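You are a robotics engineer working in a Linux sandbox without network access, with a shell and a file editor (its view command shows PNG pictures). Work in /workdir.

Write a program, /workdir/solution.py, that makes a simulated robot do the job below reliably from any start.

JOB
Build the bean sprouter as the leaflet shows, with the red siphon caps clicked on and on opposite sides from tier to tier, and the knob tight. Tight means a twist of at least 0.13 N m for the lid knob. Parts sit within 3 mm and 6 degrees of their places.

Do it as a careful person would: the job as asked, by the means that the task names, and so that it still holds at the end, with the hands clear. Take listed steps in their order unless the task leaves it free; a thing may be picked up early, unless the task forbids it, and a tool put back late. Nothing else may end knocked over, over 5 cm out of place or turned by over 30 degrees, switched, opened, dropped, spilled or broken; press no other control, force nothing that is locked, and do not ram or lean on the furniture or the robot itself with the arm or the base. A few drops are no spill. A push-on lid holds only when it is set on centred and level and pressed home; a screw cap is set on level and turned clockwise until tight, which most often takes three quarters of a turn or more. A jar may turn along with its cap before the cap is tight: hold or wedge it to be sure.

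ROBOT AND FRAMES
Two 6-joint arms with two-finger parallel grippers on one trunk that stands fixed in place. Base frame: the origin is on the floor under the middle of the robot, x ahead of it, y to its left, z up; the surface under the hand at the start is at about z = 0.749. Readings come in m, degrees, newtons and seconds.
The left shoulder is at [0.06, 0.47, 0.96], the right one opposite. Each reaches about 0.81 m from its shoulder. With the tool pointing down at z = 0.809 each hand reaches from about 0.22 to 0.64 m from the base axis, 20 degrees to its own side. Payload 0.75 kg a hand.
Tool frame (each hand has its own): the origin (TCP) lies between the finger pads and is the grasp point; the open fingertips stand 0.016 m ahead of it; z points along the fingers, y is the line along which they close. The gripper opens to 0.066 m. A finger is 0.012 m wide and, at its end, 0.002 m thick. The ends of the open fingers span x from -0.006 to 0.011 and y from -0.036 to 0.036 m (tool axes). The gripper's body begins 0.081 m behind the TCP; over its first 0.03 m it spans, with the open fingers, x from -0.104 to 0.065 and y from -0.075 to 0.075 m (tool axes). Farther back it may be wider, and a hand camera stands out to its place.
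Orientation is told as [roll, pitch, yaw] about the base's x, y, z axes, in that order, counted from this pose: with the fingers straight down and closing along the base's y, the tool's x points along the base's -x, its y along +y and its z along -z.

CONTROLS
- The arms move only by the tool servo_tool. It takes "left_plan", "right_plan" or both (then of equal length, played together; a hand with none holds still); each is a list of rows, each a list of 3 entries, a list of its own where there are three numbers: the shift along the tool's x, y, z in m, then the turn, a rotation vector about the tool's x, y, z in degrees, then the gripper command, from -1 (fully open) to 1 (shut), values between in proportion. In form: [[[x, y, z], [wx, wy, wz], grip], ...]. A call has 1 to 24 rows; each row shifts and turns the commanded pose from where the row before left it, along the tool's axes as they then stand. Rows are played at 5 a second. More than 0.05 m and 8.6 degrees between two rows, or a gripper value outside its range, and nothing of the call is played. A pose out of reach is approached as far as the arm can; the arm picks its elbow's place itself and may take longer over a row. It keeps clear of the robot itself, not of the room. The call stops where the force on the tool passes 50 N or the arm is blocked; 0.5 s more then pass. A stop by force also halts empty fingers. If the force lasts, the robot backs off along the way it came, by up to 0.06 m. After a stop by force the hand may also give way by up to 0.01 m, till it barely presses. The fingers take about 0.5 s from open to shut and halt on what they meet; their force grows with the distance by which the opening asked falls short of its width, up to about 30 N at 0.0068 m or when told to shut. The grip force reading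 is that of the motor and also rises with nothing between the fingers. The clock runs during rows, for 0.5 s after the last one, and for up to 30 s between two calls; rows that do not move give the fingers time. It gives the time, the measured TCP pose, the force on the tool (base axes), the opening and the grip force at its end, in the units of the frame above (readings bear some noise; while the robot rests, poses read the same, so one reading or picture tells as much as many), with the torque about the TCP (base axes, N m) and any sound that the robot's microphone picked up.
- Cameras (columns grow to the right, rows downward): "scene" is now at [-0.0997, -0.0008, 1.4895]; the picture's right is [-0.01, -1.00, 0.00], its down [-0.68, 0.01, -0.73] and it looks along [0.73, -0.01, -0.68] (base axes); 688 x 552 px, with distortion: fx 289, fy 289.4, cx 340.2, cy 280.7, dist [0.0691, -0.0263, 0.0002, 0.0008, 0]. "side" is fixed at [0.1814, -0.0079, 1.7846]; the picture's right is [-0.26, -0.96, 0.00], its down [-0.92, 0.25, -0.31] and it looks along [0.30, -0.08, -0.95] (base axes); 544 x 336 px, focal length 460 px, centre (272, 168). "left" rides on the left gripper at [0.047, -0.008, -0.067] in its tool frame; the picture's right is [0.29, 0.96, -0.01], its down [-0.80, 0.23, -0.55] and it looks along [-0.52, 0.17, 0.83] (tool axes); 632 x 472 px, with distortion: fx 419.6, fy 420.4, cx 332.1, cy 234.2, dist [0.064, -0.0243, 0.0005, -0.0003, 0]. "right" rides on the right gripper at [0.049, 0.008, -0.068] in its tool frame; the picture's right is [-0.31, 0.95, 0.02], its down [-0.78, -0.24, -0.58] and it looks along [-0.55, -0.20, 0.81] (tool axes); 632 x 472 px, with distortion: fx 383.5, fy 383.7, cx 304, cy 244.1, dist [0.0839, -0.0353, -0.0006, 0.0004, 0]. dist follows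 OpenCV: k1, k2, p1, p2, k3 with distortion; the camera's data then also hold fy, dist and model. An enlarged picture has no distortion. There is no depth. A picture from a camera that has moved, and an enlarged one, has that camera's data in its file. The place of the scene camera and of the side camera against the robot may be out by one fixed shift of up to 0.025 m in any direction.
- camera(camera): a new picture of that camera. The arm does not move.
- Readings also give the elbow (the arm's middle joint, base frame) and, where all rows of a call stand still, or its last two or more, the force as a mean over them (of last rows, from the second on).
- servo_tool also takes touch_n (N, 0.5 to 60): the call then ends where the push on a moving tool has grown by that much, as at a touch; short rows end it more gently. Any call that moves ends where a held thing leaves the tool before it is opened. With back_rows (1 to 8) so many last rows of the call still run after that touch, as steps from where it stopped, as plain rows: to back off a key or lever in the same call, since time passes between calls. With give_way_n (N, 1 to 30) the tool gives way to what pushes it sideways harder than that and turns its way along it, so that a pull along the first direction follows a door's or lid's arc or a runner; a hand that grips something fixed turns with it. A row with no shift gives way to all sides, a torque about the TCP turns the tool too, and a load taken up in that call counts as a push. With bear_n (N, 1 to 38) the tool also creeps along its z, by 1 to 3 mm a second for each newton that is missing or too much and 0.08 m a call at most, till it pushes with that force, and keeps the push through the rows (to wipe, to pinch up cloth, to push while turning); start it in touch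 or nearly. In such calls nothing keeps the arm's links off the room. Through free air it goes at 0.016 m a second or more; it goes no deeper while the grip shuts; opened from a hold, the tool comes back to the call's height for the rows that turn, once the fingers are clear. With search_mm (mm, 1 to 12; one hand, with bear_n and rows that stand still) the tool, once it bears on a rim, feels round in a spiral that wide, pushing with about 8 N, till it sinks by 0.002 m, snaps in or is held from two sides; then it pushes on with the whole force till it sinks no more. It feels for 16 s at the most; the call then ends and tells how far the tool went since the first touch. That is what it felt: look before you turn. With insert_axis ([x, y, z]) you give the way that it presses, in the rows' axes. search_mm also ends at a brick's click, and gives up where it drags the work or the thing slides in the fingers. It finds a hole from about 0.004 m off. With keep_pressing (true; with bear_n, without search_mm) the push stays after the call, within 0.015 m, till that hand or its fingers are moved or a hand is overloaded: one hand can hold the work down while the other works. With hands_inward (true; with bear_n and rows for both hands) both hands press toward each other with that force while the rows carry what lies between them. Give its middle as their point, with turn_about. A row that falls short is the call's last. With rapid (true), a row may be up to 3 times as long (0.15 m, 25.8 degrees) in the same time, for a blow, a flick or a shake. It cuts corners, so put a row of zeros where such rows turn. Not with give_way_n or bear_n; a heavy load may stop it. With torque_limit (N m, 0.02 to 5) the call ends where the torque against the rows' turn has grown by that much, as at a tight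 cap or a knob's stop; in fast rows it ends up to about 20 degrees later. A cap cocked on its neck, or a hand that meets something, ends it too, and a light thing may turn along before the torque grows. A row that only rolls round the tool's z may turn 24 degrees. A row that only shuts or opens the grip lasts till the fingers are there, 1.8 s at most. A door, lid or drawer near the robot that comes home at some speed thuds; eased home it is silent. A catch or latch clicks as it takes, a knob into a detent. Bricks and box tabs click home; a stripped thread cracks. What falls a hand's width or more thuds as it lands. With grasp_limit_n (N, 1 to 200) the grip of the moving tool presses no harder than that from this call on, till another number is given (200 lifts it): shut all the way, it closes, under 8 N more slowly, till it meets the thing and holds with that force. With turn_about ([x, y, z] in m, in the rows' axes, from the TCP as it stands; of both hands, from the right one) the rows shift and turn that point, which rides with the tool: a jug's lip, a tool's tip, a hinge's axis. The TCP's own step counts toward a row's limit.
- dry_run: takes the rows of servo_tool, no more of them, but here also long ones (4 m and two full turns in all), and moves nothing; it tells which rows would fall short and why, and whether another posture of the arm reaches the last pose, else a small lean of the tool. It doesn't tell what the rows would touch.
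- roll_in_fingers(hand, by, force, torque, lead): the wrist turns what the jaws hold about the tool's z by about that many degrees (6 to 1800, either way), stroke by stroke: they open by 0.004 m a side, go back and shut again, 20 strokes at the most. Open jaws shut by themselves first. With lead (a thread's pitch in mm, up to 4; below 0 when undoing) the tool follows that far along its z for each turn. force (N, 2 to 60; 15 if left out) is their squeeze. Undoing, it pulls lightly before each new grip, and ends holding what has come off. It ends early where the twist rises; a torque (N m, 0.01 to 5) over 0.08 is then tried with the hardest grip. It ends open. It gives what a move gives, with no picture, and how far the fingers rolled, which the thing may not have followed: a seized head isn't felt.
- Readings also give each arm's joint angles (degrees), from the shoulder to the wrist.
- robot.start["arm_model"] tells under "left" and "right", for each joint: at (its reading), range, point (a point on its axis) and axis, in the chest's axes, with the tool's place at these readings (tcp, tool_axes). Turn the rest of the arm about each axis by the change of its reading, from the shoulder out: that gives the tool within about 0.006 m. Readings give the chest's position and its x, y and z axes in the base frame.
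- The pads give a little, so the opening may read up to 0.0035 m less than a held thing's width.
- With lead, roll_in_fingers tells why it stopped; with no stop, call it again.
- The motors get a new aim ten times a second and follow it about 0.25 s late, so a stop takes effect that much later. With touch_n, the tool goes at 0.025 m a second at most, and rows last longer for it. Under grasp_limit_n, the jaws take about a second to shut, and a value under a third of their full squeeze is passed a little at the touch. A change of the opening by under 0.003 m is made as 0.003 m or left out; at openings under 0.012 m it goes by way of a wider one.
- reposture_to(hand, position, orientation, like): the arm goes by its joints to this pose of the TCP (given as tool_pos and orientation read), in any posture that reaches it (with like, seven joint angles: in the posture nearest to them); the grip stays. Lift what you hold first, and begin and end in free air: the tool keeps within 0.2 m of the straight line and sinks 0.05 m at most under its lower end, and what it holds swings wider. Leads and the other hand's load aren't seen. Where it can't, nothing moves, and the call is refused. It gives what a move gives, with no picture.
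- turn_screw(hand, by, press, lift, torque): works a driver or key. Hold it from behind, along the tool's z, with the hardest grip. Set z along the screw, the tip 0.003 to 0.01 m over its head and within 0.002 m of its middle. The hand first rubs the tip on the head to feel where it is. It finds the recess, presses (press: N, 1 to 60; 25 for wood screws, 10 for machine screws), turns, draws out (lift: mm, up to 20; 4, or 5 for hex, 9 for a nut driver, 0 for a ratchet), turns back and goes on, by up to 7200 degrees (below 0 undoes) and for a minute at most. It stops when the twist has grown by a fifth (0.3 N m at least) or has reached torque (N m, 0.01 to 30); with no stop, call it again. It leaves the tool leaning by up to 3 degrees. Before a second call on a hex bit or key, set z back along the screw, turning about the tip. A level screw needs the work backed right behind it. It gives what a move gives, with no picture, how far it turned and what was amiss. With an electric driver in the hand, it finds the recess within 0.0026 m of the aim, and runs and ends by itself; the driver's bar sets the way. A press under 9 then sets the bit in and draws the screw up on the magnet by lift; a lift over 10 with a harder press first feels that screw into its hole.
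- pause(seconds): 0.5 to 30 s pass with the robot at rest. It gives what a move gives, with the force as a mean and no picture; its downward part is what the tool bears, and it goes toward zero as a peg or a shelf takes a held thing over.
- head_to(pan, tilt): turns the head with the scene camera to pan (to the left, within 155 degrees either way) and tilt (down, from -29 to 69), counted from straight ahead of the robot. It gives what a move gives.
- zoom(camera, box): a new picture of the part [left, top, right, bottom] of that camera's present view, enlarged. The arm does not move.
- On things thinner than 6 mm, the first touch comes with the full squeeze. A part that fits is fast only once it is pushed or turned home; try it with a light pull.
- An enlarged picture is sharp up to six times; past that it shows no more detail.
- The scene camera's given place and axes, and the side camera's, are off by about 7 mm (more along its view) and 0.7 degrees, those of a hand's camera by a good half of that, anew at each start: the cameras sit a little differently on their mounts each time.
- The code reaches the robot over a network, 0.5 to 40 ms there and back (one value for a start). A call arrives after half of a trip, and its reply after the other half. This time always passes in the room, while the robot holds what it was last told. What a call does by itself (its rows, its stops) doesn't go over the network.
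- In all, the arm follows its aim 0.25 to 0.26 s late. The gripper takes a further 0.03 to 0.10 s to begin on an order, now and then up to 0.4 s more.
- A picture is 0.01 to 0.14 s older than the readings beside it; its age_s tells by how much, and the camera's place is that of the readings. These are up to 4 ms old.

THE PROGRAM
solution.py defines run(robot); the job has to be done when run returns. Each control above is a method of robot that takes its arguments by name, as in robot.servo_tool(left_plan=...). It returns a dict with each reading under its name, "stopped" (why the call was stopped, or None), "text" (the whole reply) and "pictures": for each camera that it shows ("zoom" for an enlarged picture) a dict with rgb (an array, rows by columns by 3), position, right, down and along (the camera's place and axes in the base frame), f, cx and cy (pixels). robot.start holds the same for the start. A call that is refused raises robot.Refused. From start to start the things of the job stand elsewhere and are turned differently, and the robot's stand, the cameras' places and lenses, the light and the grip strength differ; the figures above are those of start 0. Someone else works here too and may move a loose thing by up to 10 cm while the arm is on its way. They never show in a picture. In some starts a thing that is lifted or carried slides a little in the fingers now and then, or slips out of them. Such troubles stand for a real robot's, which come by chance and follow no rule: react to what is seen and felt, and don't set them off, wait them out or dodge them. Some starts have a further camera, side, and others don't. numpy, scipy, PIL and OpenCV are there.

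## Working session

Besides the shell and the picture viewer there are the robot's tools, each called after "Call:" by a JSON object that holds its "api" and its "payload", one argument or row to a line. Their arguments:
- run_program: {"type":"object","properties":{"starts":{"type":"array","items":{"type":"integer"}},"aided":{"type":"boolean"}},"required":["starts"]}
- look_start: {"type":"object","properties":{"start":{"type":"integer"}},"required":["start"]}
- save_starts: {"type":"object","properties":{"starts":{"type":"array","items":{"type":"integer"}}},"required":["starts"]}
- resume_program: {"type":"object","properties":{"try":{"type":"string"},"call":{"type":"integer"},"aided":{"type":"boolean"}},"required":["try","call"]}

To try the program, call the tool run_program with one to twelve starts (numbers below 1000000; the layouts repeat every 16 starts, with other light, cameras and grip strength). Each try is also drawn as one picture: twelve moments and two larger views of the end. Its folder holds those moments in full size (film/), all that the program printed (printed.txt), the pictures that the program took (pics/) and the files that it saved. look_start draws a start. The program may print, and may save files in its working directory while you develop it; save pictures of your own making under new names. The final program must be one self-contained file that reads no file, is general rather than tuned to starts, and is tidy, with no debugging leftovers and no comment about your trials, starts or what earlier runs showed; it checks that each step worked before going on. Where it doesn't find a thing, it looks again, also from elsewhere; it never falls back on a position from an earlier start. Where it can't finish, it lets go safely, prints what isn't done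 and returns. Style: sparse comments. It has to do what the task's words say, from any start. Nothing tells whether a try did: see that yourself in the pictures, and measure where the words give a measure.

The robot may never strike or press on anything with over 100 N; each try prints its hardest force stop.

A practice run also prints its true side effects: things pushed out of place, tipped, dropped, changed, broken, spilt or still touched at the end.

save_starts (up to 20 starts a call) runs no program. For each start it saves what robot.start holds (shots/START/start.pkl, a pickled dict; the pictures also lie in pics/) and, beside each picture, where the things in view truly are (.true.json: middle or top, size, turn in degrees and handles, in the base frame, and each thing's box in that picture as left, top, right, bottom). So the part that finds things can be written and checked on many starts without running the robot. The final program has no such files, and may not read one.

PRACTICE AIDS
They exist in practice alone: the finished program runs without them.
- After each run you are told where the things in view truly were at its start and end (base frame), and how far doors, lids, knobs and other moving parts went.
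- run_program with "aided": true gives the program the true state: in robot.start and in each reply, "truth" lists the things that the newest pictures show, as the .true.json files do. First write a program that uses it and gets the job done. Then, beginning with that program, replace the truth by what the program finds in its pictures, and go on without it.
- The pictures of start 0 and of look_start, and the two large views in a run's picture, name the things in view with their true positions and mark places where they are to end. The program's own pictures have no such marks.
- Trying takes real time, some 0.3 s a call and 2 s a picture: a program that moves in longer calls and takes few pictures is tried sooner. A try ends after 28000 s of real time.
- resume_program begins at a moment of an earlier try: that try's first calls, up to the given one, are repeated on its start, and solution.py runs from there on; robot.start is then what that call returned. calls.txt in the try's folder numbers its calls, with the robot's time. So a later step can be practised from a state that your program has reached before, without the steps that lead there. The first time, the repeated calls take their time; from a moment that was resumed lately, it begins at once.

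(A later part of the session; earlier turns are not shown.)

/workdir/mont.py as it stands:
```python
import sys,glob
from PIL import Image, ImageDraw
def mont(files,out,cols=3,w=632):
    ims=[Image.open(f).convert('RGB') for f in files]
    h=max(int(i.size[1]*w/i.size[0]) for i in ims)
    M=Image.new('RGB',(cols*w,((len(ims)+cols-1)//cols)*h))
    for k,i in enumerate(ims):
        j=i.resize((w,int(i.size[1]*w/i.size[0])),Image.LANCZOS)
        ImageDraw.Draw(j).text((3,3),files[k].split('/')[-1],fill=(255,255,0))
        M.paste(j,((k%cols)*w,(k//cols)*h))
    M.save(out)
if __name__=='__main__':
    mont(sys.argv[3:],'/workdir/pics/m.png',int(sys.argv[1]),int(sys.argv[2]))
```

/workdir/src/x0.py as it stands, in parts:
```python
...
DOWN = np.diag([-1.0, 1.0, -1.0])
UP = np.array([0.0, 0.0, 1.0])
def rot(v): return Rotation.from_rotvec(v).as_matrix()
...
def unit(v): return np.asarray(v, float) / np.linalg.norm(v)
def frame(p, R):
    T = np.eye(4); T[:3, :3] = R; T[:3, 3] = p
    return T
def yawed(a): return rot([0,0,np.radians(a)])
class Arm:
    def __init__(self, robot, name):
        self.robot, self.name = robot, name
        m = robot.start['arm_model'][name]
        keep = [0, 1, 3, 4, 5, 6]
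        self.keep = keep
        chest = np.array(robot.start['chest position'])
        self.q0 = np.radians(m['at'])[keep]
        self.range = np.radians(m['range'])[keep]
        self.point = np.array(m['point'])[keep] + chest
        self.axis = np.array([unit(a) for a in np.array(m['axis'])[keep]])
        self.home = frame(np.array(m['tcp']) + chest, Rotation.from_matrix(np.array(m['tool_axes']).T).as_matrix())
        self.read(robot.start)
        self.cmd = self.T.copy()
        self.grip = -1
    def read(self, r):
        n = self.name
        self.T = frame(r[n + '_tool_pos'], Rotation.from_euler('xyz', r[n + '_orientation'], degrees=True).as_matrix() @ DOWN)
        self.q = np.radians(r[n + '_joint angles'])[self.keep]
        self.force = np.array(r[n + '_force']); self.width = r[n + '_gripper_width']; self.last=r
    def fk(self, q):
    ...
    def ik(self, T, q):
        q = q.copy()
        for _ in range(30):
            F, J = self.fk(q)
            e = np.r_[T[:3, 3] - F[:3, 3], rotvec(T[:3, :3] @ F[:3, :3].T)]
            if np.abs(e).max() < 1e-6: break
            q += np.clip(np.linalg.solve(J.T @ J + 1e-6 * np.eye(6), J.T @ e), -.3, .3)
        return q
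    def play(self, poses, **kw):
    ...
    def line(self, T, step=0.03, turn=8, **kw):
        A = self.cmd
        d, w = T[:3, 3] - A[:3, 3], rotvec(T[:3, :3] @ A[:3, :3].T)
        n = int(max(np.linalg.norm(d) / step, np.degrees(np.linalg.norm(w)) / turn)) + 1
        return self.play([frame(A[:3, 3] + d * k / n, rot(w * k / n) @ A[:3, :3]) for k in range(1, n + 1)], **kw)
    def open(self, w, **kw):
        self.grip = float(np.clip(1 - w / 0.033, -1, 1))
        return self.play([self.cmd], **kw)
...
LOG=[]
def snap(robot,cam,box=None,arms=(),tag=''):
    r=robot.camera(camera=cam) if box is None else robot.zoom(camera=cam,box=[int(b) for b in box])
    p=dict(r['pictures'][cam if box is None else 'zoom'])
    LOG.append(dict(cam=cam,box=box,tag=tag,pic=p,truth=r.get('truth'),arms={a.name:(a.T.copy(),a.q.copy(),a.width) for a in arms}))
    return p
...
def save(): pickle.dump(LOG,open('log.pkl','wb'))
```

View /workdir/pics/m.png

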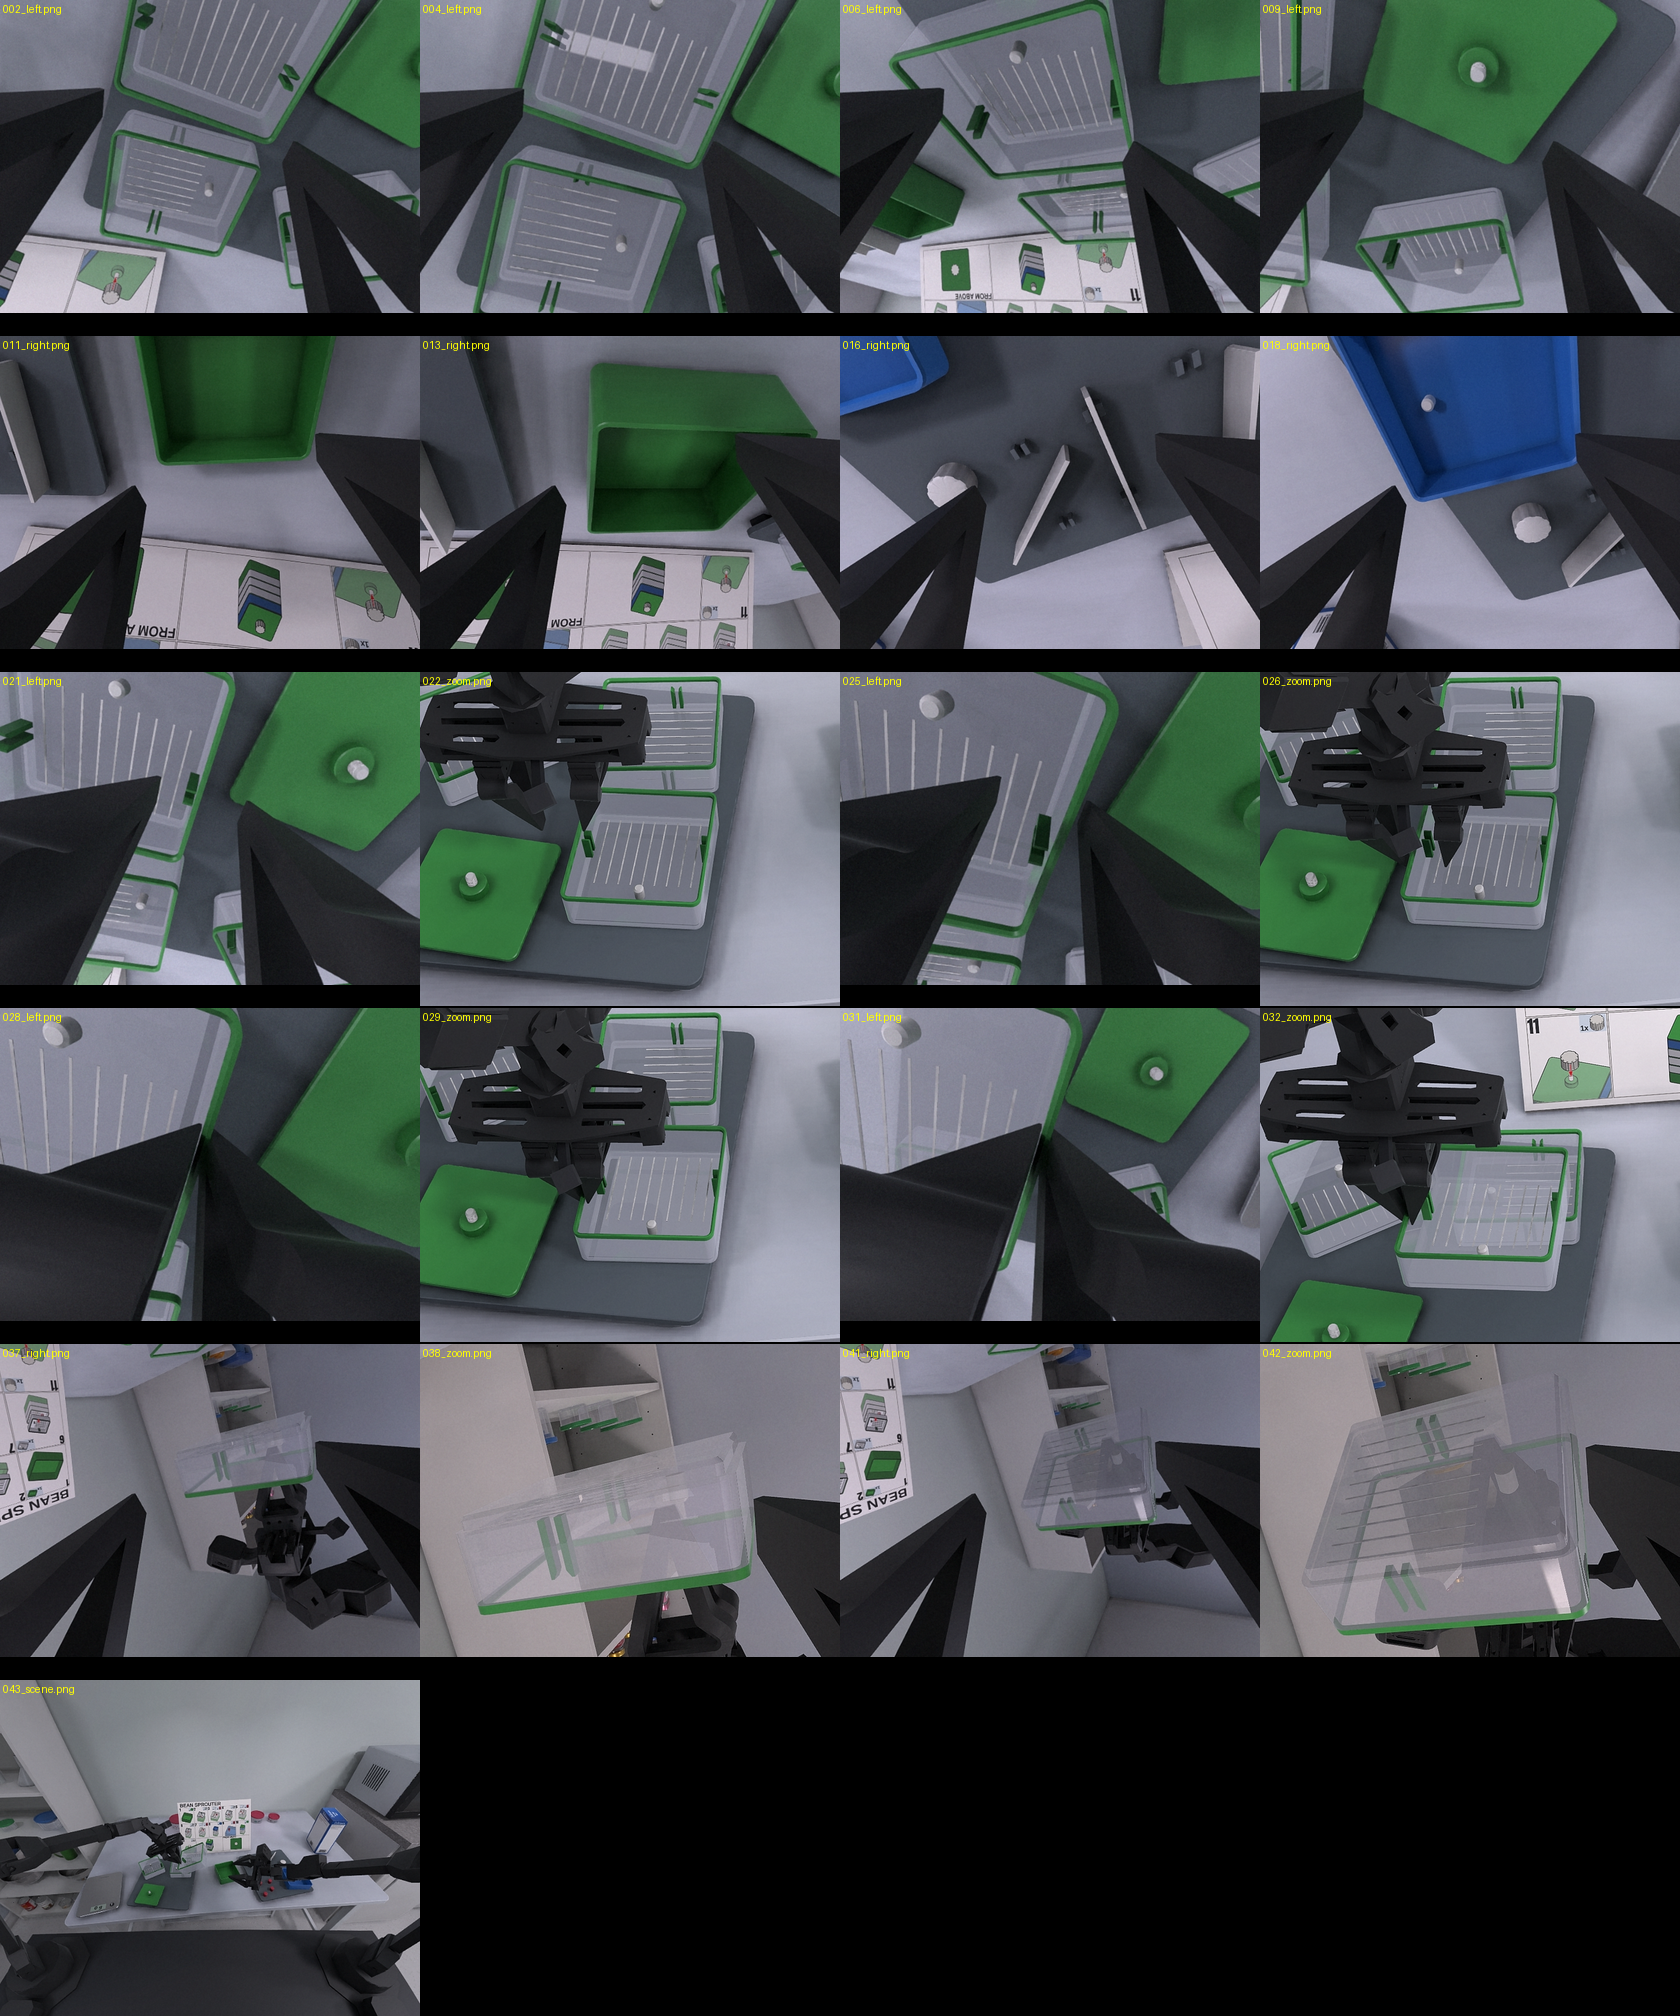

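```bash
cd /workdir; python3 - <<'E'
from PIL import Image, ImageOps
a=Image.open('runs/004_start0/pics/038_zoom.png').crop((50,130,570,460)).rotate(180).resize((1300,825),Image.BICUBIC)
import numpy as np,cv2
x=np.array(a).astype(float); x=np.clip((x-110)*3,0,255).astype(np.uint8)
Image.fromarray(x).save('pics/m.png')
E
```

```text
(no output)
```

View /workdir/pics/m.png

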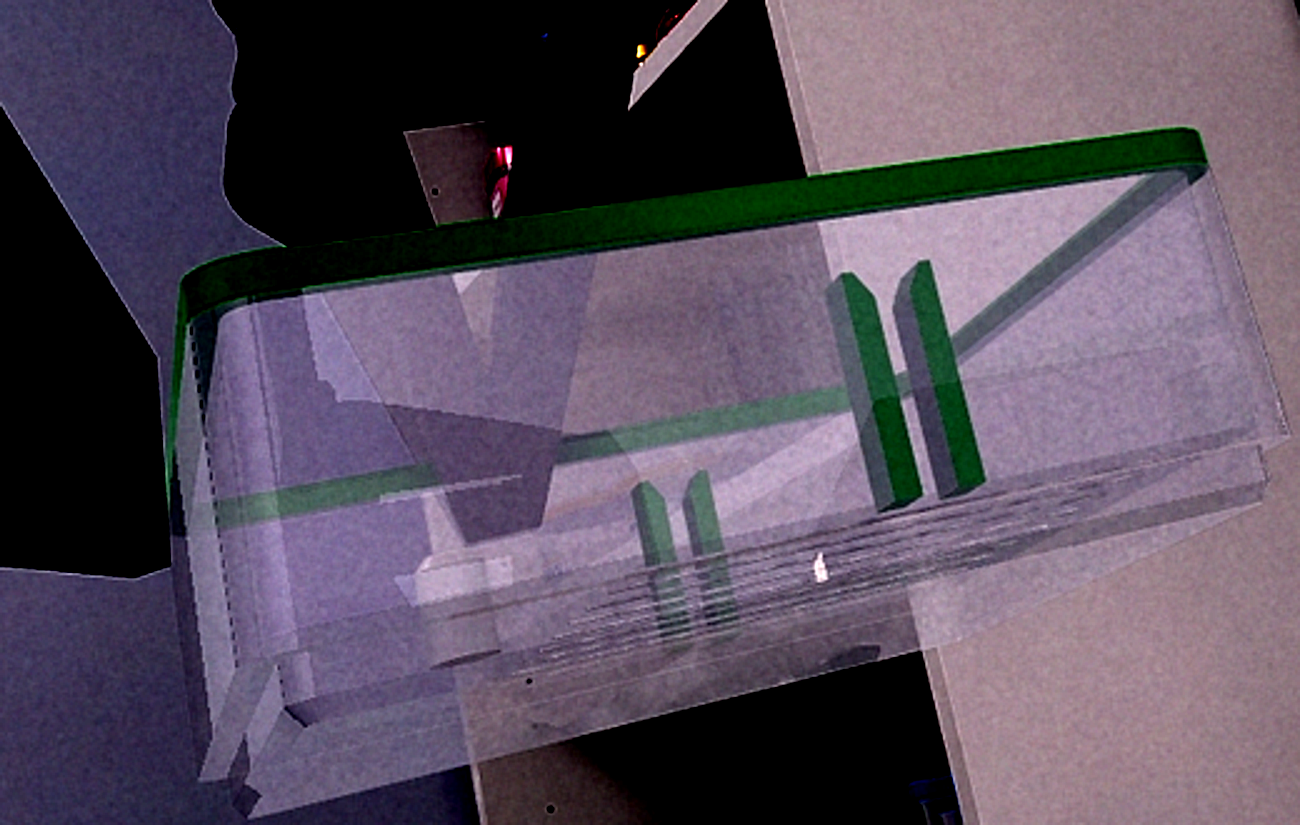

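```bash
cd /workdir; cat > src/v0.py <<'E'
class View:
    def __init__(self, pic, gain=None):
        rgb = np.ascontiguousarray(pic['rgb'])
        self.f = np.array([pic['f'], pic.get('fy', pic['f'])])
        self.c = np.array([pic['cx'], pic['cy']]) - 0.5
        self.valid = np.ones(rgb.shape[:2], np.uint8)
        if pic.get('dist') is not None:
            K = np.array([[self.f[0], 0, self.c[0]], [0, self.f[1], self.c[1]], [0, 0, 1]])
            mx, my = cv2.initUndistortRectifyMap(K, np.array(pic['dist'], float), None, K, rgb.shape[1::-1], cv2.CV_32FC1)
            self.valid = ((mx > 0) & (my > 0) & (mx < rgb.shape[1] - 1) & (my < rgb.shape[0] - 1)).astype(np.uint8)
            rgb = cv2.remap(rgb, mx, my, cv2.INTER_LINEAR, borderMode=cv2.BORDER_REPLICATE)
        self.raw = rgb
        if gain is None:
            px = rgb[::4, ::4].reshape(-1, 3).astype(float) + 1
            px = px[(px.min(1) > 50) & (px.min(1) > 0.6 * px.max(1))]
            gain = 1 / np.median(px / px.mean(1, keepdims=True), axis=0)
        self.rgb = cv2.GaussianBlur(rgb.astype(np.float32), (0, 0), 0.8) * np.float32(gain)
        self.T = frame(pic['position'], Rotation.from_matrix(np.c_[pic['right'], pic['down'], pic['along']]).as_matrix())
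        self.maps = {}
    def tint(self, name):
        if name not in self.maps:
            r, g, b = cv2.split(self.rgb)
            m = {'green': lambda: g - np.maximum(r, b), 'blue': lambda: b - np.maximum(r, g), 'red': lambda: r - np.maximum(g, b), 'white': lambda: np.minimum(np.minimum(r, g), b)}[name]()
            self.maps[name] = np.maximum(m, 0)
        return self.maps[name]
    def pixel(self, P):
        return P[..., :2] / np.maximum(P[..., 2:], 1e-3) * self.f + self.c
def moved(T, P): return P @ T[:3, :3].T + T[:3, 3]
inv = np.linalg.inv
def loop(half, radius, per_side=20, per_corner=3):
    k = half - radius
    t = (np.arange(per_side) + 0.5) / max(per_side,1) * 2 - 1
    a = (np.arange(per_corner) + 0.5) / per_corner * np.pi / 2
    core = np.r_[k + 1j * k * t, np.full(per_corner, k + 1j * k)]
    out = np.r_[np.ones(per_side), np.exp(1j * a)]
    core, out = [np.concatenate([z * 1j ** i for i in range(4)]) for z in (core, out)]
    xyz = lambda z: np.c_[z.real, z.imag, np.zeros(len(z))]
    return xyz(core + radius * out), xyz(out)
class Ring:
    def __init__(self, tint, half, radius, section):
        self.tint = tint
        p, n = loop(half, radius)
        self.tangent = np.cross(UP, n)
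        self.points = np.stack([p - d * n + z * UP for d, z in section], 1)
    def outline(self, eye):
        side = np.cross(self.points.mean(1) - eye, self.tangent)
        side /= np.linalg.norm(side, axis=1, keepdims=True)
        off = np.einsum('nkc,nc->nk', self.points, side)
        i = np.arange(len(off))
        return np.r_[self.points[i, off.argmax(1)], self.points[i, off.argmin(1)]], np.r_[side, -side]
class Solid:
    def __init__(self, tint, points, count=100):
        self.tint, self.points, self.count = tint, np.array(points), count
    def outline(self, eye):
        z = unit(self.points.mean(0) - eye); x = unit(np.cross(z, [0.31, 0.95, 0.02])); y = np.cross(z, x)
        d = self.points - eye
        uv = np.c_[d @ x, d @ y] / np.maximum(d @ z, 1e-3)[:, None]
        h = cv2.convexHull(np.float32(uv * 1000), returnPoints=False)[:, 0]
        a, b = self.points[h], self.points[np.roll(h, -1)]
        run = np.r_[0, np.cumsum(np.linalg.norm(uv[np.roll(h, -1)] - uv[h], axis=1))]
        s = (np.arange(self.count) + 0.5) / self.count * run[-1]
        i = np.searchsorted(run, s) - 1
        P = a[i] + (b[i] - a[i]) * ((s - run[i]) / (run[i + 1] - run[i]))[:, None]
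        side = np.cross(P - eye, b[i] - a[i]); side /= np.linalg.norm(side, axis=1, keepdims=True)
        return P, side * np.sign(np.sum(side * (P - self.points.mean(0)), 1))[:, None]
def prism(half, radius, section, at=(0, 0, 0)):
    p, n = loop(half, radius, 0, 8)
    return np.concatenate([p - d * n + z * UP for d, z in section]) + at
def trace(view, shape, M, s):
    P, side = shape.outline(inv(M)[:3, 3] / s)
    C = moved(M, P * s)
    n = (side @ M[:3, :3].T)[:, :2] / view.f
    n /= np.linalg.norm(n, axis=1, keepdims=True)
    u = view.pixel(C)
    h, w = view.valid.shape
    ok = (C[:, 2] > 0.02) & (u[:, 0] > 3) & (u[:, 1] > 3) & (u[:, 0] < w - 4) & (u[:, 1] < h - 4)
    ok[ok] = view.valid[u[ok, 1].astype(int), u[ok, 0].astype(int)] > 0
    return P[ok], u[ok], n[ok]
def edges(view, tint, u, n, reach):
    s = np.arange(-reach - 2, reach + 3)
    t = np.c_[-n[:, 1], n[:, 0]]
    prof = 0
    for k in (-2, -1, 0, 1, 2):
        g = np.float32(u[:, None] + s[None, :, None] * n[:, None] + k * t[:, None])
        prof = prof + cv2.remap(view.tint(tint), g[..., 0], g[..., 1], cv2.INTER_LINEAR, borderMode=cv2.BORDER_REPLICATE) / 5
    g = (prof[:, :-2] - prof[:, 2:]) / 2
    mid = g[:, 1:-1]
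    peak = (mid >= g[:, :-2]) & (mid > g[:, 2:]) & (mid > 1.5)
    k = (mid * peak * np.exp(-0.5 * (s[2:-2] / (0.7 * reach)) ** 2)).argmax(1)
    i = np.arange(len(k))
    a, b, c = g[i, k], g[i, k + 1], g[i, k + 2]
    return s[2:-2][k] + np.clip(0.5 * (a - c) / np.minimum(a - 2 * b + c, -1e-6), -1, 1), b * peak[i, k]
def nudge(T, d): return frame(T[:3, 3] + d[:3], rot(d[3:6]) @ T[:3, :3])
def slide(view, items, reach):
    score = 0
    for tint, u, n in items:
        m = cv2.GaussianBlur(view.tint(tint), (0, 0), 2.5)
        gx, gy = cv2.Sobel(m, -1, 1, 0) / 8, cv2.Sobel(m, -1, 0, 1) / 8
        k = 1 / (np.hypot(gx, gy) + 1.0)
        gx, gy = [np.pad(g * k, reach) for g in (gx, gy)]
        for (x, y), (a, b) in zip(u.round().astype(int), n):
            score = score - a * gx[y:y + 2 * reach + 1, x:x + 2 * reach + 1] - b * gy[y:y + 2 * reach + 1, x:x + 2 * reach + 1]
    y, x = np.unravel_index(np.argmax(score), score.shape)
    return np.array([x, y]) - reach
def gfit(scene, sigma, x=None, reaches=(16, 12, 8, 5, 3, 3), noise=0.5):
    """scene(x) -> [(view, shape, M, s)]"""
    sigma = np.array(sigma, float); x = np.zeros(len(sigma)) if x is None else x.copy()
    for reach in reaches:
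        obs = []
        for view, shape, M, s in scene(x):
            P, u, n = trace(view, shape, M, s)
            if len(P) == 0: obs.append((P, u, n)); continue
            d, w = edges(view, shape.tint, u, n, reach); ok = w > 0
            obs.append((P[ok], (u + d[:, None] * n)[ok], n[ok]))
        def res(x): return np.concatenate([np.sum((v.pixel(moved(M, P * s)) - u) * n, 1) for (v, _, M, s), (P, u, n) in zip(scene(x), obs)])
        r = res(x)
        J = np.stack([(res(x + 1e-3 * sigma * e) - r) * 1e3 for e in np.eye(len(x))], 1)
        for c in (reach / 2, reach / 3, reach / 4, reach / 5):
            w = 1 / (1 + (r / c) ** 2) ** 2 / max(noise, c) ** 2
            H = J.T @ (J * w[:, None]) + np.eye(len(x))
            x = x - sigma * np.linalg.solve(H, J.T @ (w * r) + x / sigma)
            r = res(x)
    return x, r, inv(H) * np.outer(sigma, sigma)
def draw(view, items, k=2):
    im = cv2.resize(view.raw, None, fx=k, fy=k, interpolation=cv2.INTER_CUBIC)
    for v, shape, M, s in items:
        if v is view:
            for p in trace(v, shape, M, s)[1]:
                cv2.circle(im, tuple((((p + .5) * k - .5) * 16).astype(int).tolist()), 16, (255, 0, 255), -1, cv2.LINE_AA, 4)
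    return im[..., ::-1].copy()
E
cat > g1.py <<'E'
exec(open('src/x0.py').read()); exec(open('src/v0.py').read())
L=pickle.load(open('runs/004_start0/log.pkl','rb'))
s=0.106/0.110
ring=Ring('green',.055,.008,[(0,0),(.003,0),(.003,-.003),(0,-.003)])
def wire(im,v,M,k):
    def ln(a,b,c=(0,255,255)):
        u=v.pixel(moved(M,np.array([a,b])*s*1e-3)); u=(((u+.5)*k-.5)*16).astype(int)
        cv2.line(im,tuple(u[0].tolist()),tuple(u[1].tolist()),c,1,cv2.LINE_AA,4)
    return ln
out={}
for i,near in [(0,[.521,.121]),(1,[.521,.121]),(2,[.392,.121]),(3,[.527,.276]),(17,[.385,.05]),(19,[.385,.05]),(9,[.392,.121])]:
    e=L[i]; v=View(e['pic'])
    t=min([t for t in e['truth'] if t['name']=='seed tray'],key=lambda t:np.hypot(*(np.array(t['centre'][:2])-near)))
    R=yawed(t['yaw']) if i!=19 else rot([np.radians(-t['tilt']),0,0])@yawed(t['yaw'])
    T=frame(np.array(t['centre'])+R[:,2]*.021*s,R)
    M=inv(v.T)@T
    _,u,n=trace(v,ring,M,s); d=slide(v,[('green',u,n)],70 if e['box'] is None else 110)
    M=frame([0,0,0],rot([-d[1]/v.f[1],d[0]/v.f[0],0]))@M
    sc=lambda x:[(v,ring,nudge(M,x),s)]
    x,r,C=gfit(sc,[.01]*3+[.06]*3,reaches=(24,20,16,12,8,5,3,3))
    print(i,t,d,x,len(r),np.median(abs(r)),np.median(r))
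    out[i]=(nudge(M,x)); cv2.imwrite(f'pics/g{i:02}.png',draw(v,sc(x)))
pickle.dump(out,open('g1.pkl','wb'))
E
python3 g1.py; python3 mont.py 3 560 pics/g??.png
```

```text
0 {'name': 'seed tray', 'centre': [0.521, 0.121, 0.788], 'size': [0.106, 0.106, 0.04], 'yaw': 91.0, 'tilt': 0, 'foot_top_z': [0.768, 0.808]} [ 4 -5] [-0.0017  0.002   0.0064  0.0031 -0.0203  0.0395] 184 0.27026746313785155 0.05640232506607003
1 {'name': 'seed tray', 'centre': [0.521, 0.121, 0.788], 'size': [0.106, 0.106, 0.04], 'yaw': 91.0, 'tilt': 0, 'foot_top_z': [0.768, 0.808]} [-3  3] [-0.0008 -0.0006  0.0059  0.0285  0.0009  0.042 ] 129 0.23776798695386728 0.14088526999748618
2 {'name': 'seed tray', 'centre': [0.392, 0.121, 0.788], 'size': [0.106, 0.106, 0.04], 'yaw': 176.0, 'tilt': 0, 'foot_top_z': [0.768, 0.808]} [12 -6] [-0.     -0.0009  0.0044  0.001  -0.0371  0.0293] 163 0.5262756754471066 -0.023177878526644352
3 {'name': 'seed tray', 'centre': [0.527, 0.276, 0.788], 'size': [0.106, 0.106, 0.04], 'yaw': 31.0, 'tilt': 0, 'foot_top_z': [0.768, 0.809]} [-2 -9] [-0.0008  0.0026  0.0052  0.0003 -0.006   0.0381] 171 0.345637310242383 0.17593840052036028
17 {'name': 'seed tray', 'centre': [0.384, 0.046, 0.981], 'size': [0.106, 0.106, 0.04], 'yaw': 177.0, 'tilt': 2, 'foot_top_z': [0.959, 1.003]} [-14  11] [-0.0018 -0.0016 -0.0054  0.0466  0.0031  0.0109] 105 0.1782002868844413 -0.06590127612399461
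19 {'name': 'seed tray', 'centre': [0.385, 0.04, 0.996], 'size': [0.106, 0.106, 0.04], 'yaw': 177.0, 'tilt': 29, 'foot_top_z': [0.952, 1.04]} [-15  12] [ 0.0008 -0.0014 -0.0001  0.0407 -0.0163  0.0292] 89 0.10285187762320924 -0.04893847067785538
9 {'name': 'seed tray', 'centre': [0.392, 0.121, 0.788], 'size': [0.106, 0.106, 0.04], 'yaw': 176.0, 'tilt': 0, 'foot_top_z': [0.768, 0.808]} [-25  -7] [-0.0003  0.0006  0.0043  0.0034  0.0084 -0.0053] 166 0.4124854671037034 0.32618441854867186
```

View /workdir/pics/m.png

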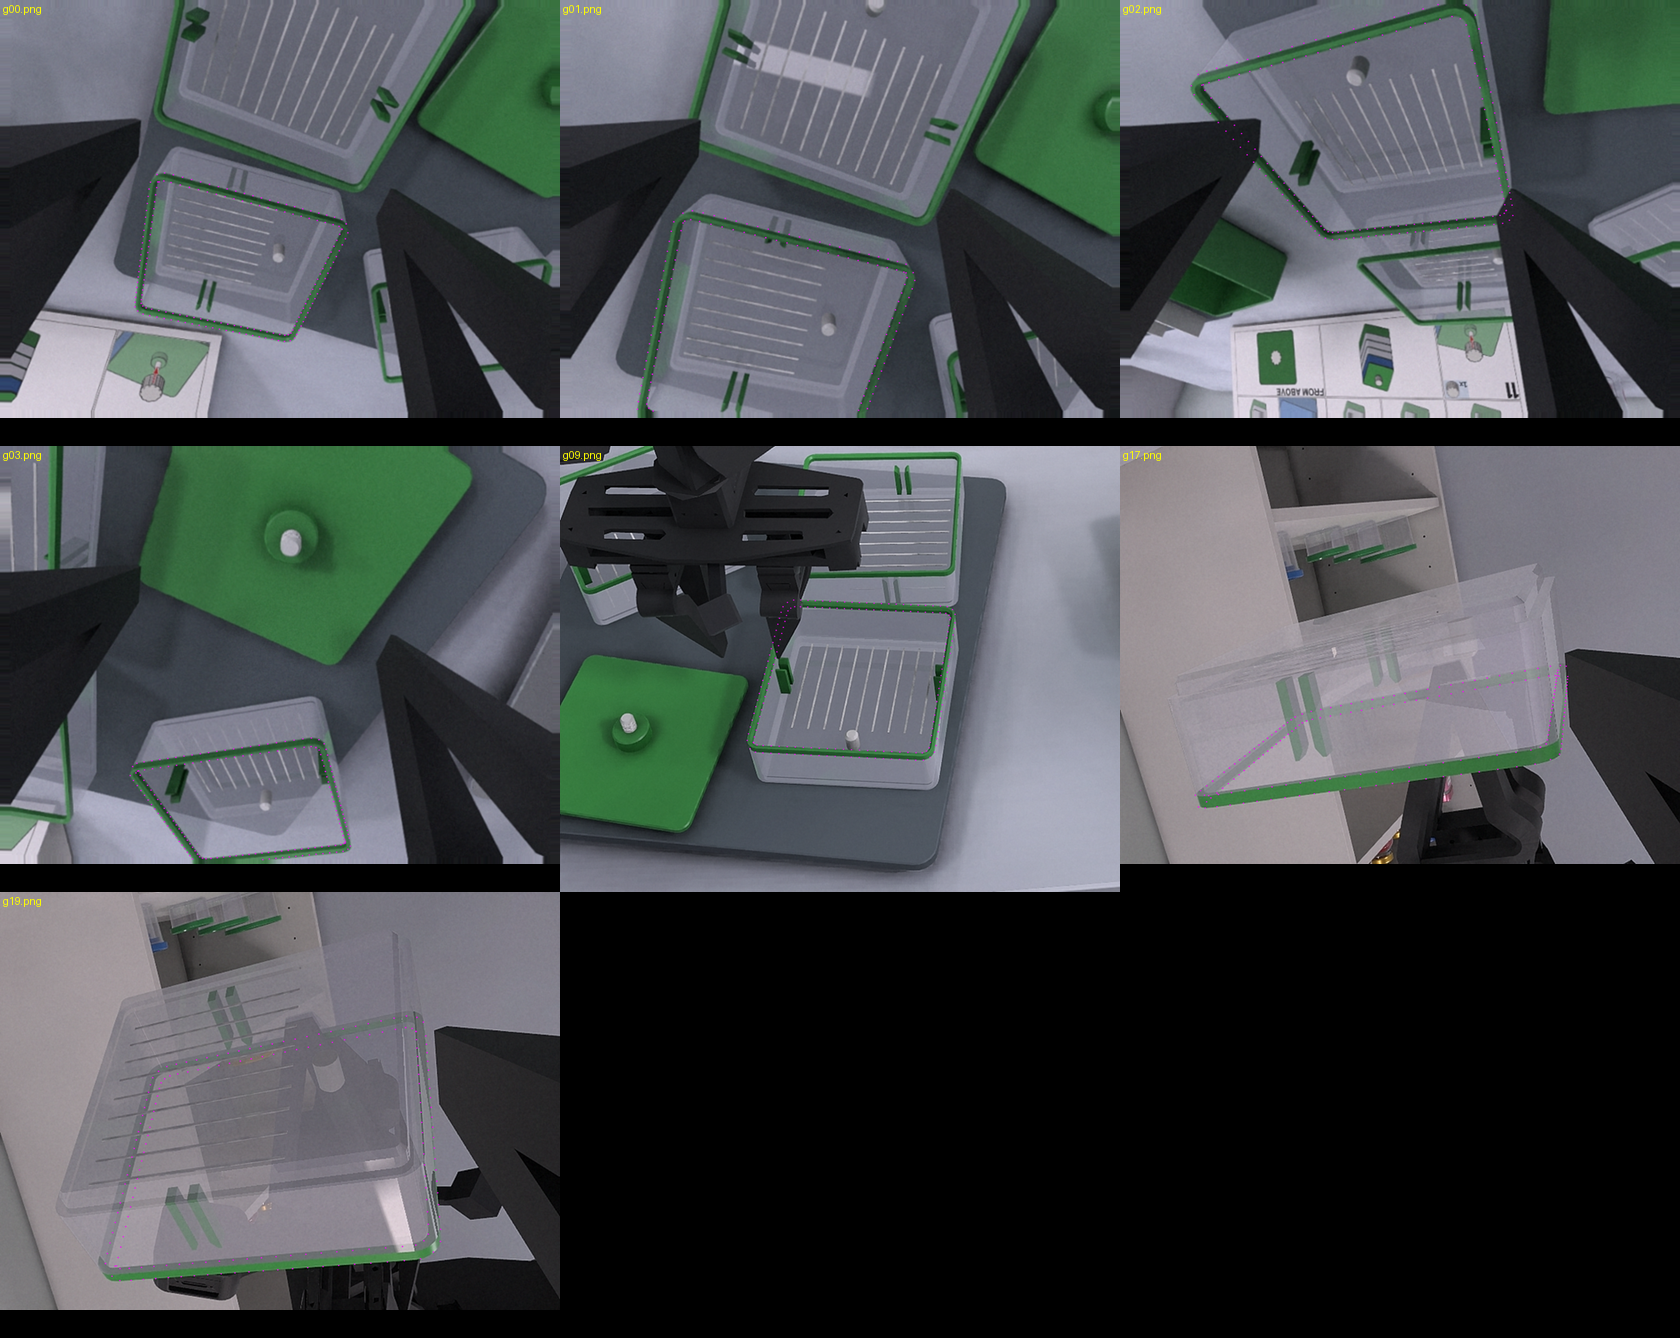

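```bash
cd /workdir; cat > g2.py <<'E'
exec(open('src/x0.py').read()); exec(open('src/v0.py').read())
L=pickle.load(open('runs/004_start0/log.pkl','rb')); Ms=pickle.load(open('g1.pkl','rb'))
s=0.106/0.110
ids=[0,1,2,3,9,17]; V={i:View(L[i]['pic']) for i in ids}
def sc(x):
    r,t,h=np.array([.008,.003,.003])+x[:3]
    ring=Ring('green',.055,r,[(0,0),(t,0),(t,-h),(0,-h)])
    return [(V[i],ring,nudge(Ms[i],x[3+6*k:9+6*k]),s) for k,i in enumerate(ids)]
x,r,C=gfit(sc,[.002]*3+([.01]*3+[.06]*3)*len(ids),reaches=(8,5,3,3,3))
print('ring r,t,h',(np.array([.008,.003,.003])+x[:3])*1e3,np.median(abs(r)))
Ms={i:m[2] for i,m in zip(ids,sc(x))}
p0=np.array([.03,0,.004,-.024,-.035])
def sc2(x):
    a,b,r,z1,z0=p0+x
    sp=Solid('white',prism(r,r,[(0,z0),(0,z1-.001),(.001,z1)],(a,b,0)),40)
    return [(V[i],sp,Ms[i],s) for i in ids[:5]]
x,r,C=gfit(sc2,[.003,.002,.001,.003,.003],reaches=(12,8,5,3,3,3)); print('spout',(p0+x)*1e3,np.median(abs(r)))
p1=np.array([-.012,.002,.005,.046,-.009,-.035])
def sc3(x):
    c,g0,g1,y0,z1,z0=p1+x; o=[]
    for sy in(1,-1):
        for sx in (1,-1):
            P=[(c+sx*g,sy*y,z) for y in(y0,.052) for g,z in((g0,z0),(g1,z0),(g1,z1),(g1-.001,z1),(g0,z1-.003))]
            o+=[(V[i],Solid('green',P,30),Ms[i],s) for i in (0,1,2,17)]
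    return o
x3,r,C=gfit(sc3,[.003,.0005,.0005,.002,.003,.003],reaches=(16,12,8,5,3,3,3)); print('ribs',(p1+x3)*1e3,np.median(abs(r)))
# back-project picked points of view 17 on planes y=const
v=V[17]; Mi=inv(Ms[17]); print('eye',Mi[:3,3]/s*1e3)
def bp(px,py,y):
    u=np.array([570-(px+.5)/2.5-.5,460-(py+.5)/2.5-.5]); d=Mi[:3,:3]@np.r_[(u-v.c)/v.f,1]; o=Mi[:3,3]/s*1e3
    return o+d*(y-o[1])/d[1]
sg=np.sign(Mi[1,3])
for n,p,y in [('rib1 top',(842,273),52.5),('rib1 top in',(853,272),52.5),('rib1 shoulder',(874,296),52.5),('rib2 shoulder',(908,293),52.5),('rib2 topin',(919,261),52.5),('rib2 top',(930,260),52.5),('rib1 bot',(892,505),52.5),('rib1 bot in',(921,498),52.5),('rib2 bot in',(955,491),52.5),('rib2 bot',(986,485),52.5),('body bottom',(1200,455),55),('foot top',(1258,447),51.5),('foot low',(1268,480),51.5),('foot bottom',(1262,503),49.5),('foot l',(285,707),51.5),('foot lb',(308,727),49.5),('spout top',(465,555),0),('spout l',(417,580),0),('spout r',(512,565),0),('spout bot',(465,657),0),('tip',(460,541),-52),('tip',(541,524),-52)]:
    print(n,bp(*p,y*sg).round(1))
a=draw(V[2],sc2(x)+sc3(x3),3)[150:900,450:1400]; b=draw(V[1],sc2(x)+sc3(x3),3)[660:1410,450:1200]
cv2.imwrite('pics/m.png',np.hstack([a,b]))
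E
python3 g2.py
cat > src/e2.py <<'E'
def run(robot):
    L,R=Arm(robot,'left'),Arm(robot,'right'); A=(L,R)
    rng=np.random.default_rng(1)
    th=robot.start['truth']
    for a in A:
        sg=1 if a is L else -1
        trays=[t for t in th if t['name']=='seed tray' and t['centre'][1]*sg>0]
        X=inv(a.T)@View(robot.start['pictures'][a.name]).T
        k=0
        while k<30:
            c=np.array(trays[k%len(trays)]['centre'])+[0,0,.02]
            az=np.degrees(np.arctan2(*(c-a.point[1])[1::-1]))
            Rm=yawed(az)@rot(np.radians([rng.uniform(-20,20),rng.uniform(-30,12),0]))@yawed(rng.uniform(-130,130))@DOWN
            C=Rm@X[:3,:3]
            p=c-C@unit([0,-.2,1])*rng.uniform(.19,.3)-Rm@X[:3,3]
            T=frame(p,Rm); w=np.linalg.norm(p-Rm[:,2]*.2-a.point[1])
            if not(.3<w<.585) or p[2]<c[2]+.06 or p[0]>.56 or p[1]*sg<0.0 or p[1]*sg>.45: continue
            q=a.ik(T,a.q); q0=a.ik(a.cmd,a.q)
            if np.abs(a.fk(q)[0]-T).max()>1e-3 or abs(q[5])>2.9 or q[4]<.3 or abs(q[3])>1.3: continue
            n=int(np.abs(q-q0).sum()/.13)+1
            a.play([a.fk(q0+(q-q0)*j/n)[0] for j in range(1,n+1)]+[T])
            snap(robot,a.name,None,A,'cal'); LOG[-1]['cmd']=a.ik(a.cmd,a.q); k+=1
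        a.line(frame(a.cmd[:3,3]*[1,1,0]+[0,0,1.02],a.cmd[:3,:3]))
        a.line(frame([.33,.33*sg,1.02],DOWN))
    save()
E
cat src/x0.py src/v0.py src/e2.py > solution.py
```

```text
ring r,t,h [8. 3. 3.] 0.29059822961713294
spout [ 30.   0.   4. -24. -35.] 1.7126944661140697
ribs [-12.   2.   5.  46.  -9. -35.] 0.633238673210136
eye [ 67.2567 245.8104 -60.7938]
rib1 top [-6.3 52.5 -9.9]
rib1 top in [ -7.5  52.5 -10. ]
rib1 shoulder [ -9.1  52.5 -12.8]
rib2 shoulder [-12.8  52.5 -13.1]
rib2 topin [-14.8  52.5  -9.9]
rib2 top [-16.1  52.5 -10. ]
rib1 bot [ -5.7  52.5 -34. ]
rib1 bot in [ -8.8  52.5 -33.9]
rib2 bot in [-12.5  52.5 -33.9]
rib2 bot [-15.9  52.5 -34. ]
body bottom [-39.2  55.  -35.9]
foot top [-48.3  51.5 -36. ]
foot low [-48.3  51.5 -39.6]
foot bottom [-48.   49.5 -41.6]
foot l [ 51.6  51.5 -39.8]
foot lb [ 49.8  49.5 -41.6]
spout top [ 26.3   0.  -22.1]
spout l [ 31.9   0.  -23.7]
spout r [ 21.3   0.  -24.3]
spout bot [ 28.2   0.  -33.2]
tip [ 18.  -52.  -11.8]
tip [  6.7 -52.  -11.7]
```

View /workdir/pics/m.png

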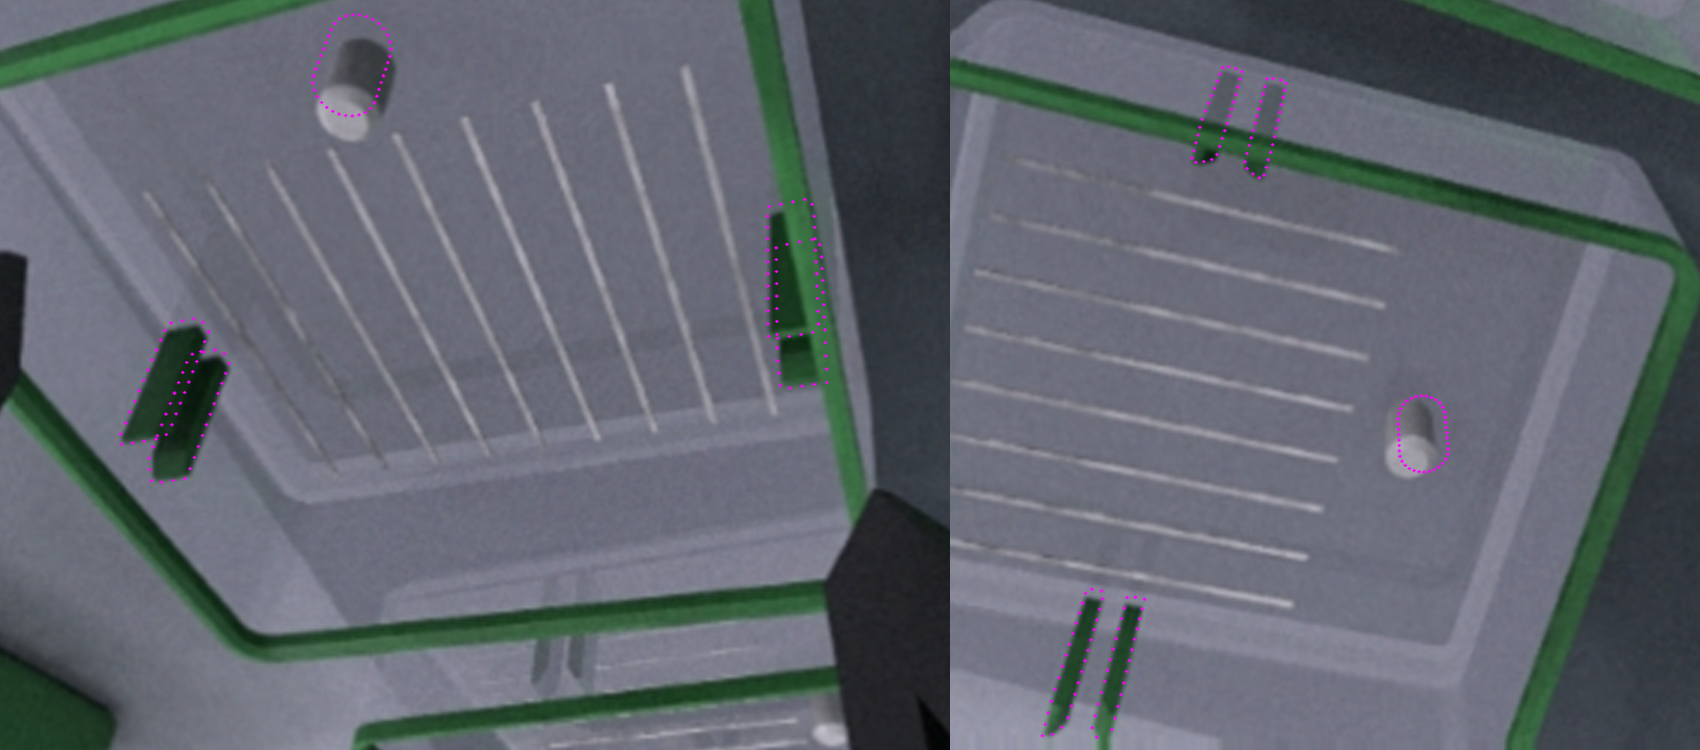

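Call:
{"api": "run_program", "payload": {
  "starts": [6,12],
  "aided": true
}}

```text
start 6: the program ran to its end; ended at 300 s after 143 calls; force stops 0; side effects: none; picture: runs/005_start6/film.png
truly, at the start (base frame, m): sprouter basin middle [0.547, 0.002, 0.779], turned 120.0 degrees; seed tray middle [0.309, 0.288, 0.796], turned 8.0 degrees; seed divider middle [0.546, -0.132, 0.789], turned -88.0 degrees; seed tray middle [0.303, 0.422, 0.796], turned -86.0 degrees; seed divider middle [0.559, -0.2, 0.789], turned -109.0 degrees; seed tray middle [0.408, -0.298, 0.797], turned -159.0 degrees; seed divider middle [0.554, -0.259, 0.789], turned -116.0 degrees; water tank middle [0.474, 0.45, 0.796], turned -90.0 degrees; sprouter lid middle [0.484, 0.286, 0.79], turned 28.0 degrees; siphon cap middle [0.364, -0.142, 0.786], turned -44.0 degrees; siphon cap middle [0.343, -0.2, 0.786], turned -141.0 degrees; siphon cap middle [0.403, -0.143, 0.786], turned 12.0 degrees; siphon cap middle [0.404, -0.184, 0.786], turned 83.0 degrees; lid knob middle [0.568, -0.326, 0.786], turned 157.0 degrees; seed tray board middle [0.408, 0.357, 0.765], turned -85.0 degrees; fittings board middle [0.478, -0.245, 0.77], turned -76.0 degrees
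truly, at the end (base frame, m): sprouter basin middle [0.547, 0.002, 0.779], turned 120.0 degrees; seed tray middle [0.309, 0.288, 0.796], turned 8.0 degrees; seed divider middle [0.546, -0.132, 0.789], turned -88.0 degrees; seed tray middle [0.303, 0.422, 0.796], turned -86.0 degrees; seed divider middle [0.559, -0.2, 0.789], turned -109.0 degrees; seed tray middle [0.408, -0.298, 0.797], turned -159.0 degrees; seed divider middle [0.554, -0.259, 0.789], turned -116.0 degrees; water tank middle [0.474, 0.45, 0.796], turned -90.0 degrees; sprouter lid middle [0.484, 0.286, 0.79], turned 28.0 degrees; siphon cap middle [0.364, -0.142, 0.786], turned -44.0 degrees; siphon cap middle [0.343, -0.2, 0.786], turned -141.0 degrees; siphon cap middle [0.403, -0.143, 0.786], turned 12.0 degrees; siphon cap middle [0.404, -0.184, 0.786], turned 83.0 degrees; lid knob middle [0.568, -0.326, 0.786], turned 157.0 degrees; seed tray board middle [0.408, 0.357, 0.765], turned -85.0 degrees; fittings board middle [0.478, -0.245, 0.77], turned -76.0 degrees
truly, parts that move: kitchen scale tare button slides from 0 (shut) to 2 (open) mm: -0 at the start, -0 to -0 on the way, -0 at the end

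start 12: the program ran to its end; ended at 317 s after 149 calls; force stops 0; side effects: none; picture: runs/005_start12/film.png
truly, at the start (base frame, m): sprouter basin middle [0.434, 0.033, 0.773], turned 30.0 degrees; seed tray middle [0.316, -0.364, 0.791], turned -82.0 degrees; seed divider middle [0.437, -0.237, 0.783], turned -58.0 degrees; seed tray middle [0.386, 0.322, 0.793], turned -171.0 degrees; seed divider middle [0.429, -0.288, 0.783], turned 123.0 degrees; seed tray middle [0.54, 0.355, 0.793], turned 81.0 degrees; seed divider middle [0.432, -0.349, 0.783], turned 90.0 degrees; water tank middle [0.53, 0.204, 0.793], turned -72.0 degrees; sprouter lid middle [0.401, 0.192, 0.788], turned 102.0 degrees; siphon cap middle [0.237, -0.228, 0.78], turned -32.0 degrees; siphon cap middle [0.258, -0.267, 0.78], turned 123.0 degrees; siphon cap middle [0.31, -0.229, 0.78], turned 138.0 degrees; siphon cap middle [0.356, -0.255, 0.78], turned -36.0 degrees; lid knob middle [0.433, -0.404, 0.78], turned -10.0 degrees; fittings board middle [0.378, -0.317, 0.764], turned -85.0 degrees; seed tray board middle [0.465, 0.269, 0.761], turned -87.0 degrees
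truly, at the end (base frame, m): sprouter basin middle [0.434, 0.033, 0.773], turned 30.0 degrees; seed tray middle [0.316, -0.364, 0.791], turned -82.0 degrees; seed divider middle [0.437, -0.237, 0.783], turned -58.0 degrees; seed tray middle [0.386, 0.322, 0.793], turned -171.0 degrees; seed divider middle [0.429, -0.288, 0.783], turned 123.0 degrees; seed tray middle [0.54, 0.355, 0.793], turned 81.0 degrees; seed divider middle [0.432, -0.349, 0.783], turned 90.0 degrees; water tank middle [0.53, 0.204, 0.793], turned -72.0 degrees; sprouter lid middle [0.401, 0.192, 0.788], turned 102.0 degrees; siphon cap middle [0.237, -0.228, 0.78], turned -32.0 degrees; siphon cap middle [0.258, -0.267, 0.78], turned 123.0 degrees; siphon cap middle [0.31, -0.229, 0.78], turned 138.0 degrees; siphon cap middle [0.356, -0.255, 0.78], turned -36.0 degrees; lid knob middle [0.433, -0.404, 0.78], turned -10.0 degrees; fittings board middle [0.378, -0.317, 0.764], turned -85.0 degrees; seed tray board middle [0.465, 0.269, 0.761], turned -87.0 degrees
truly, parts that move: kitchen scale tare button slides from 0 (shut) to 2 (open) mm: -0 at the start, -0 to -0 on the way, -0 at the end
```

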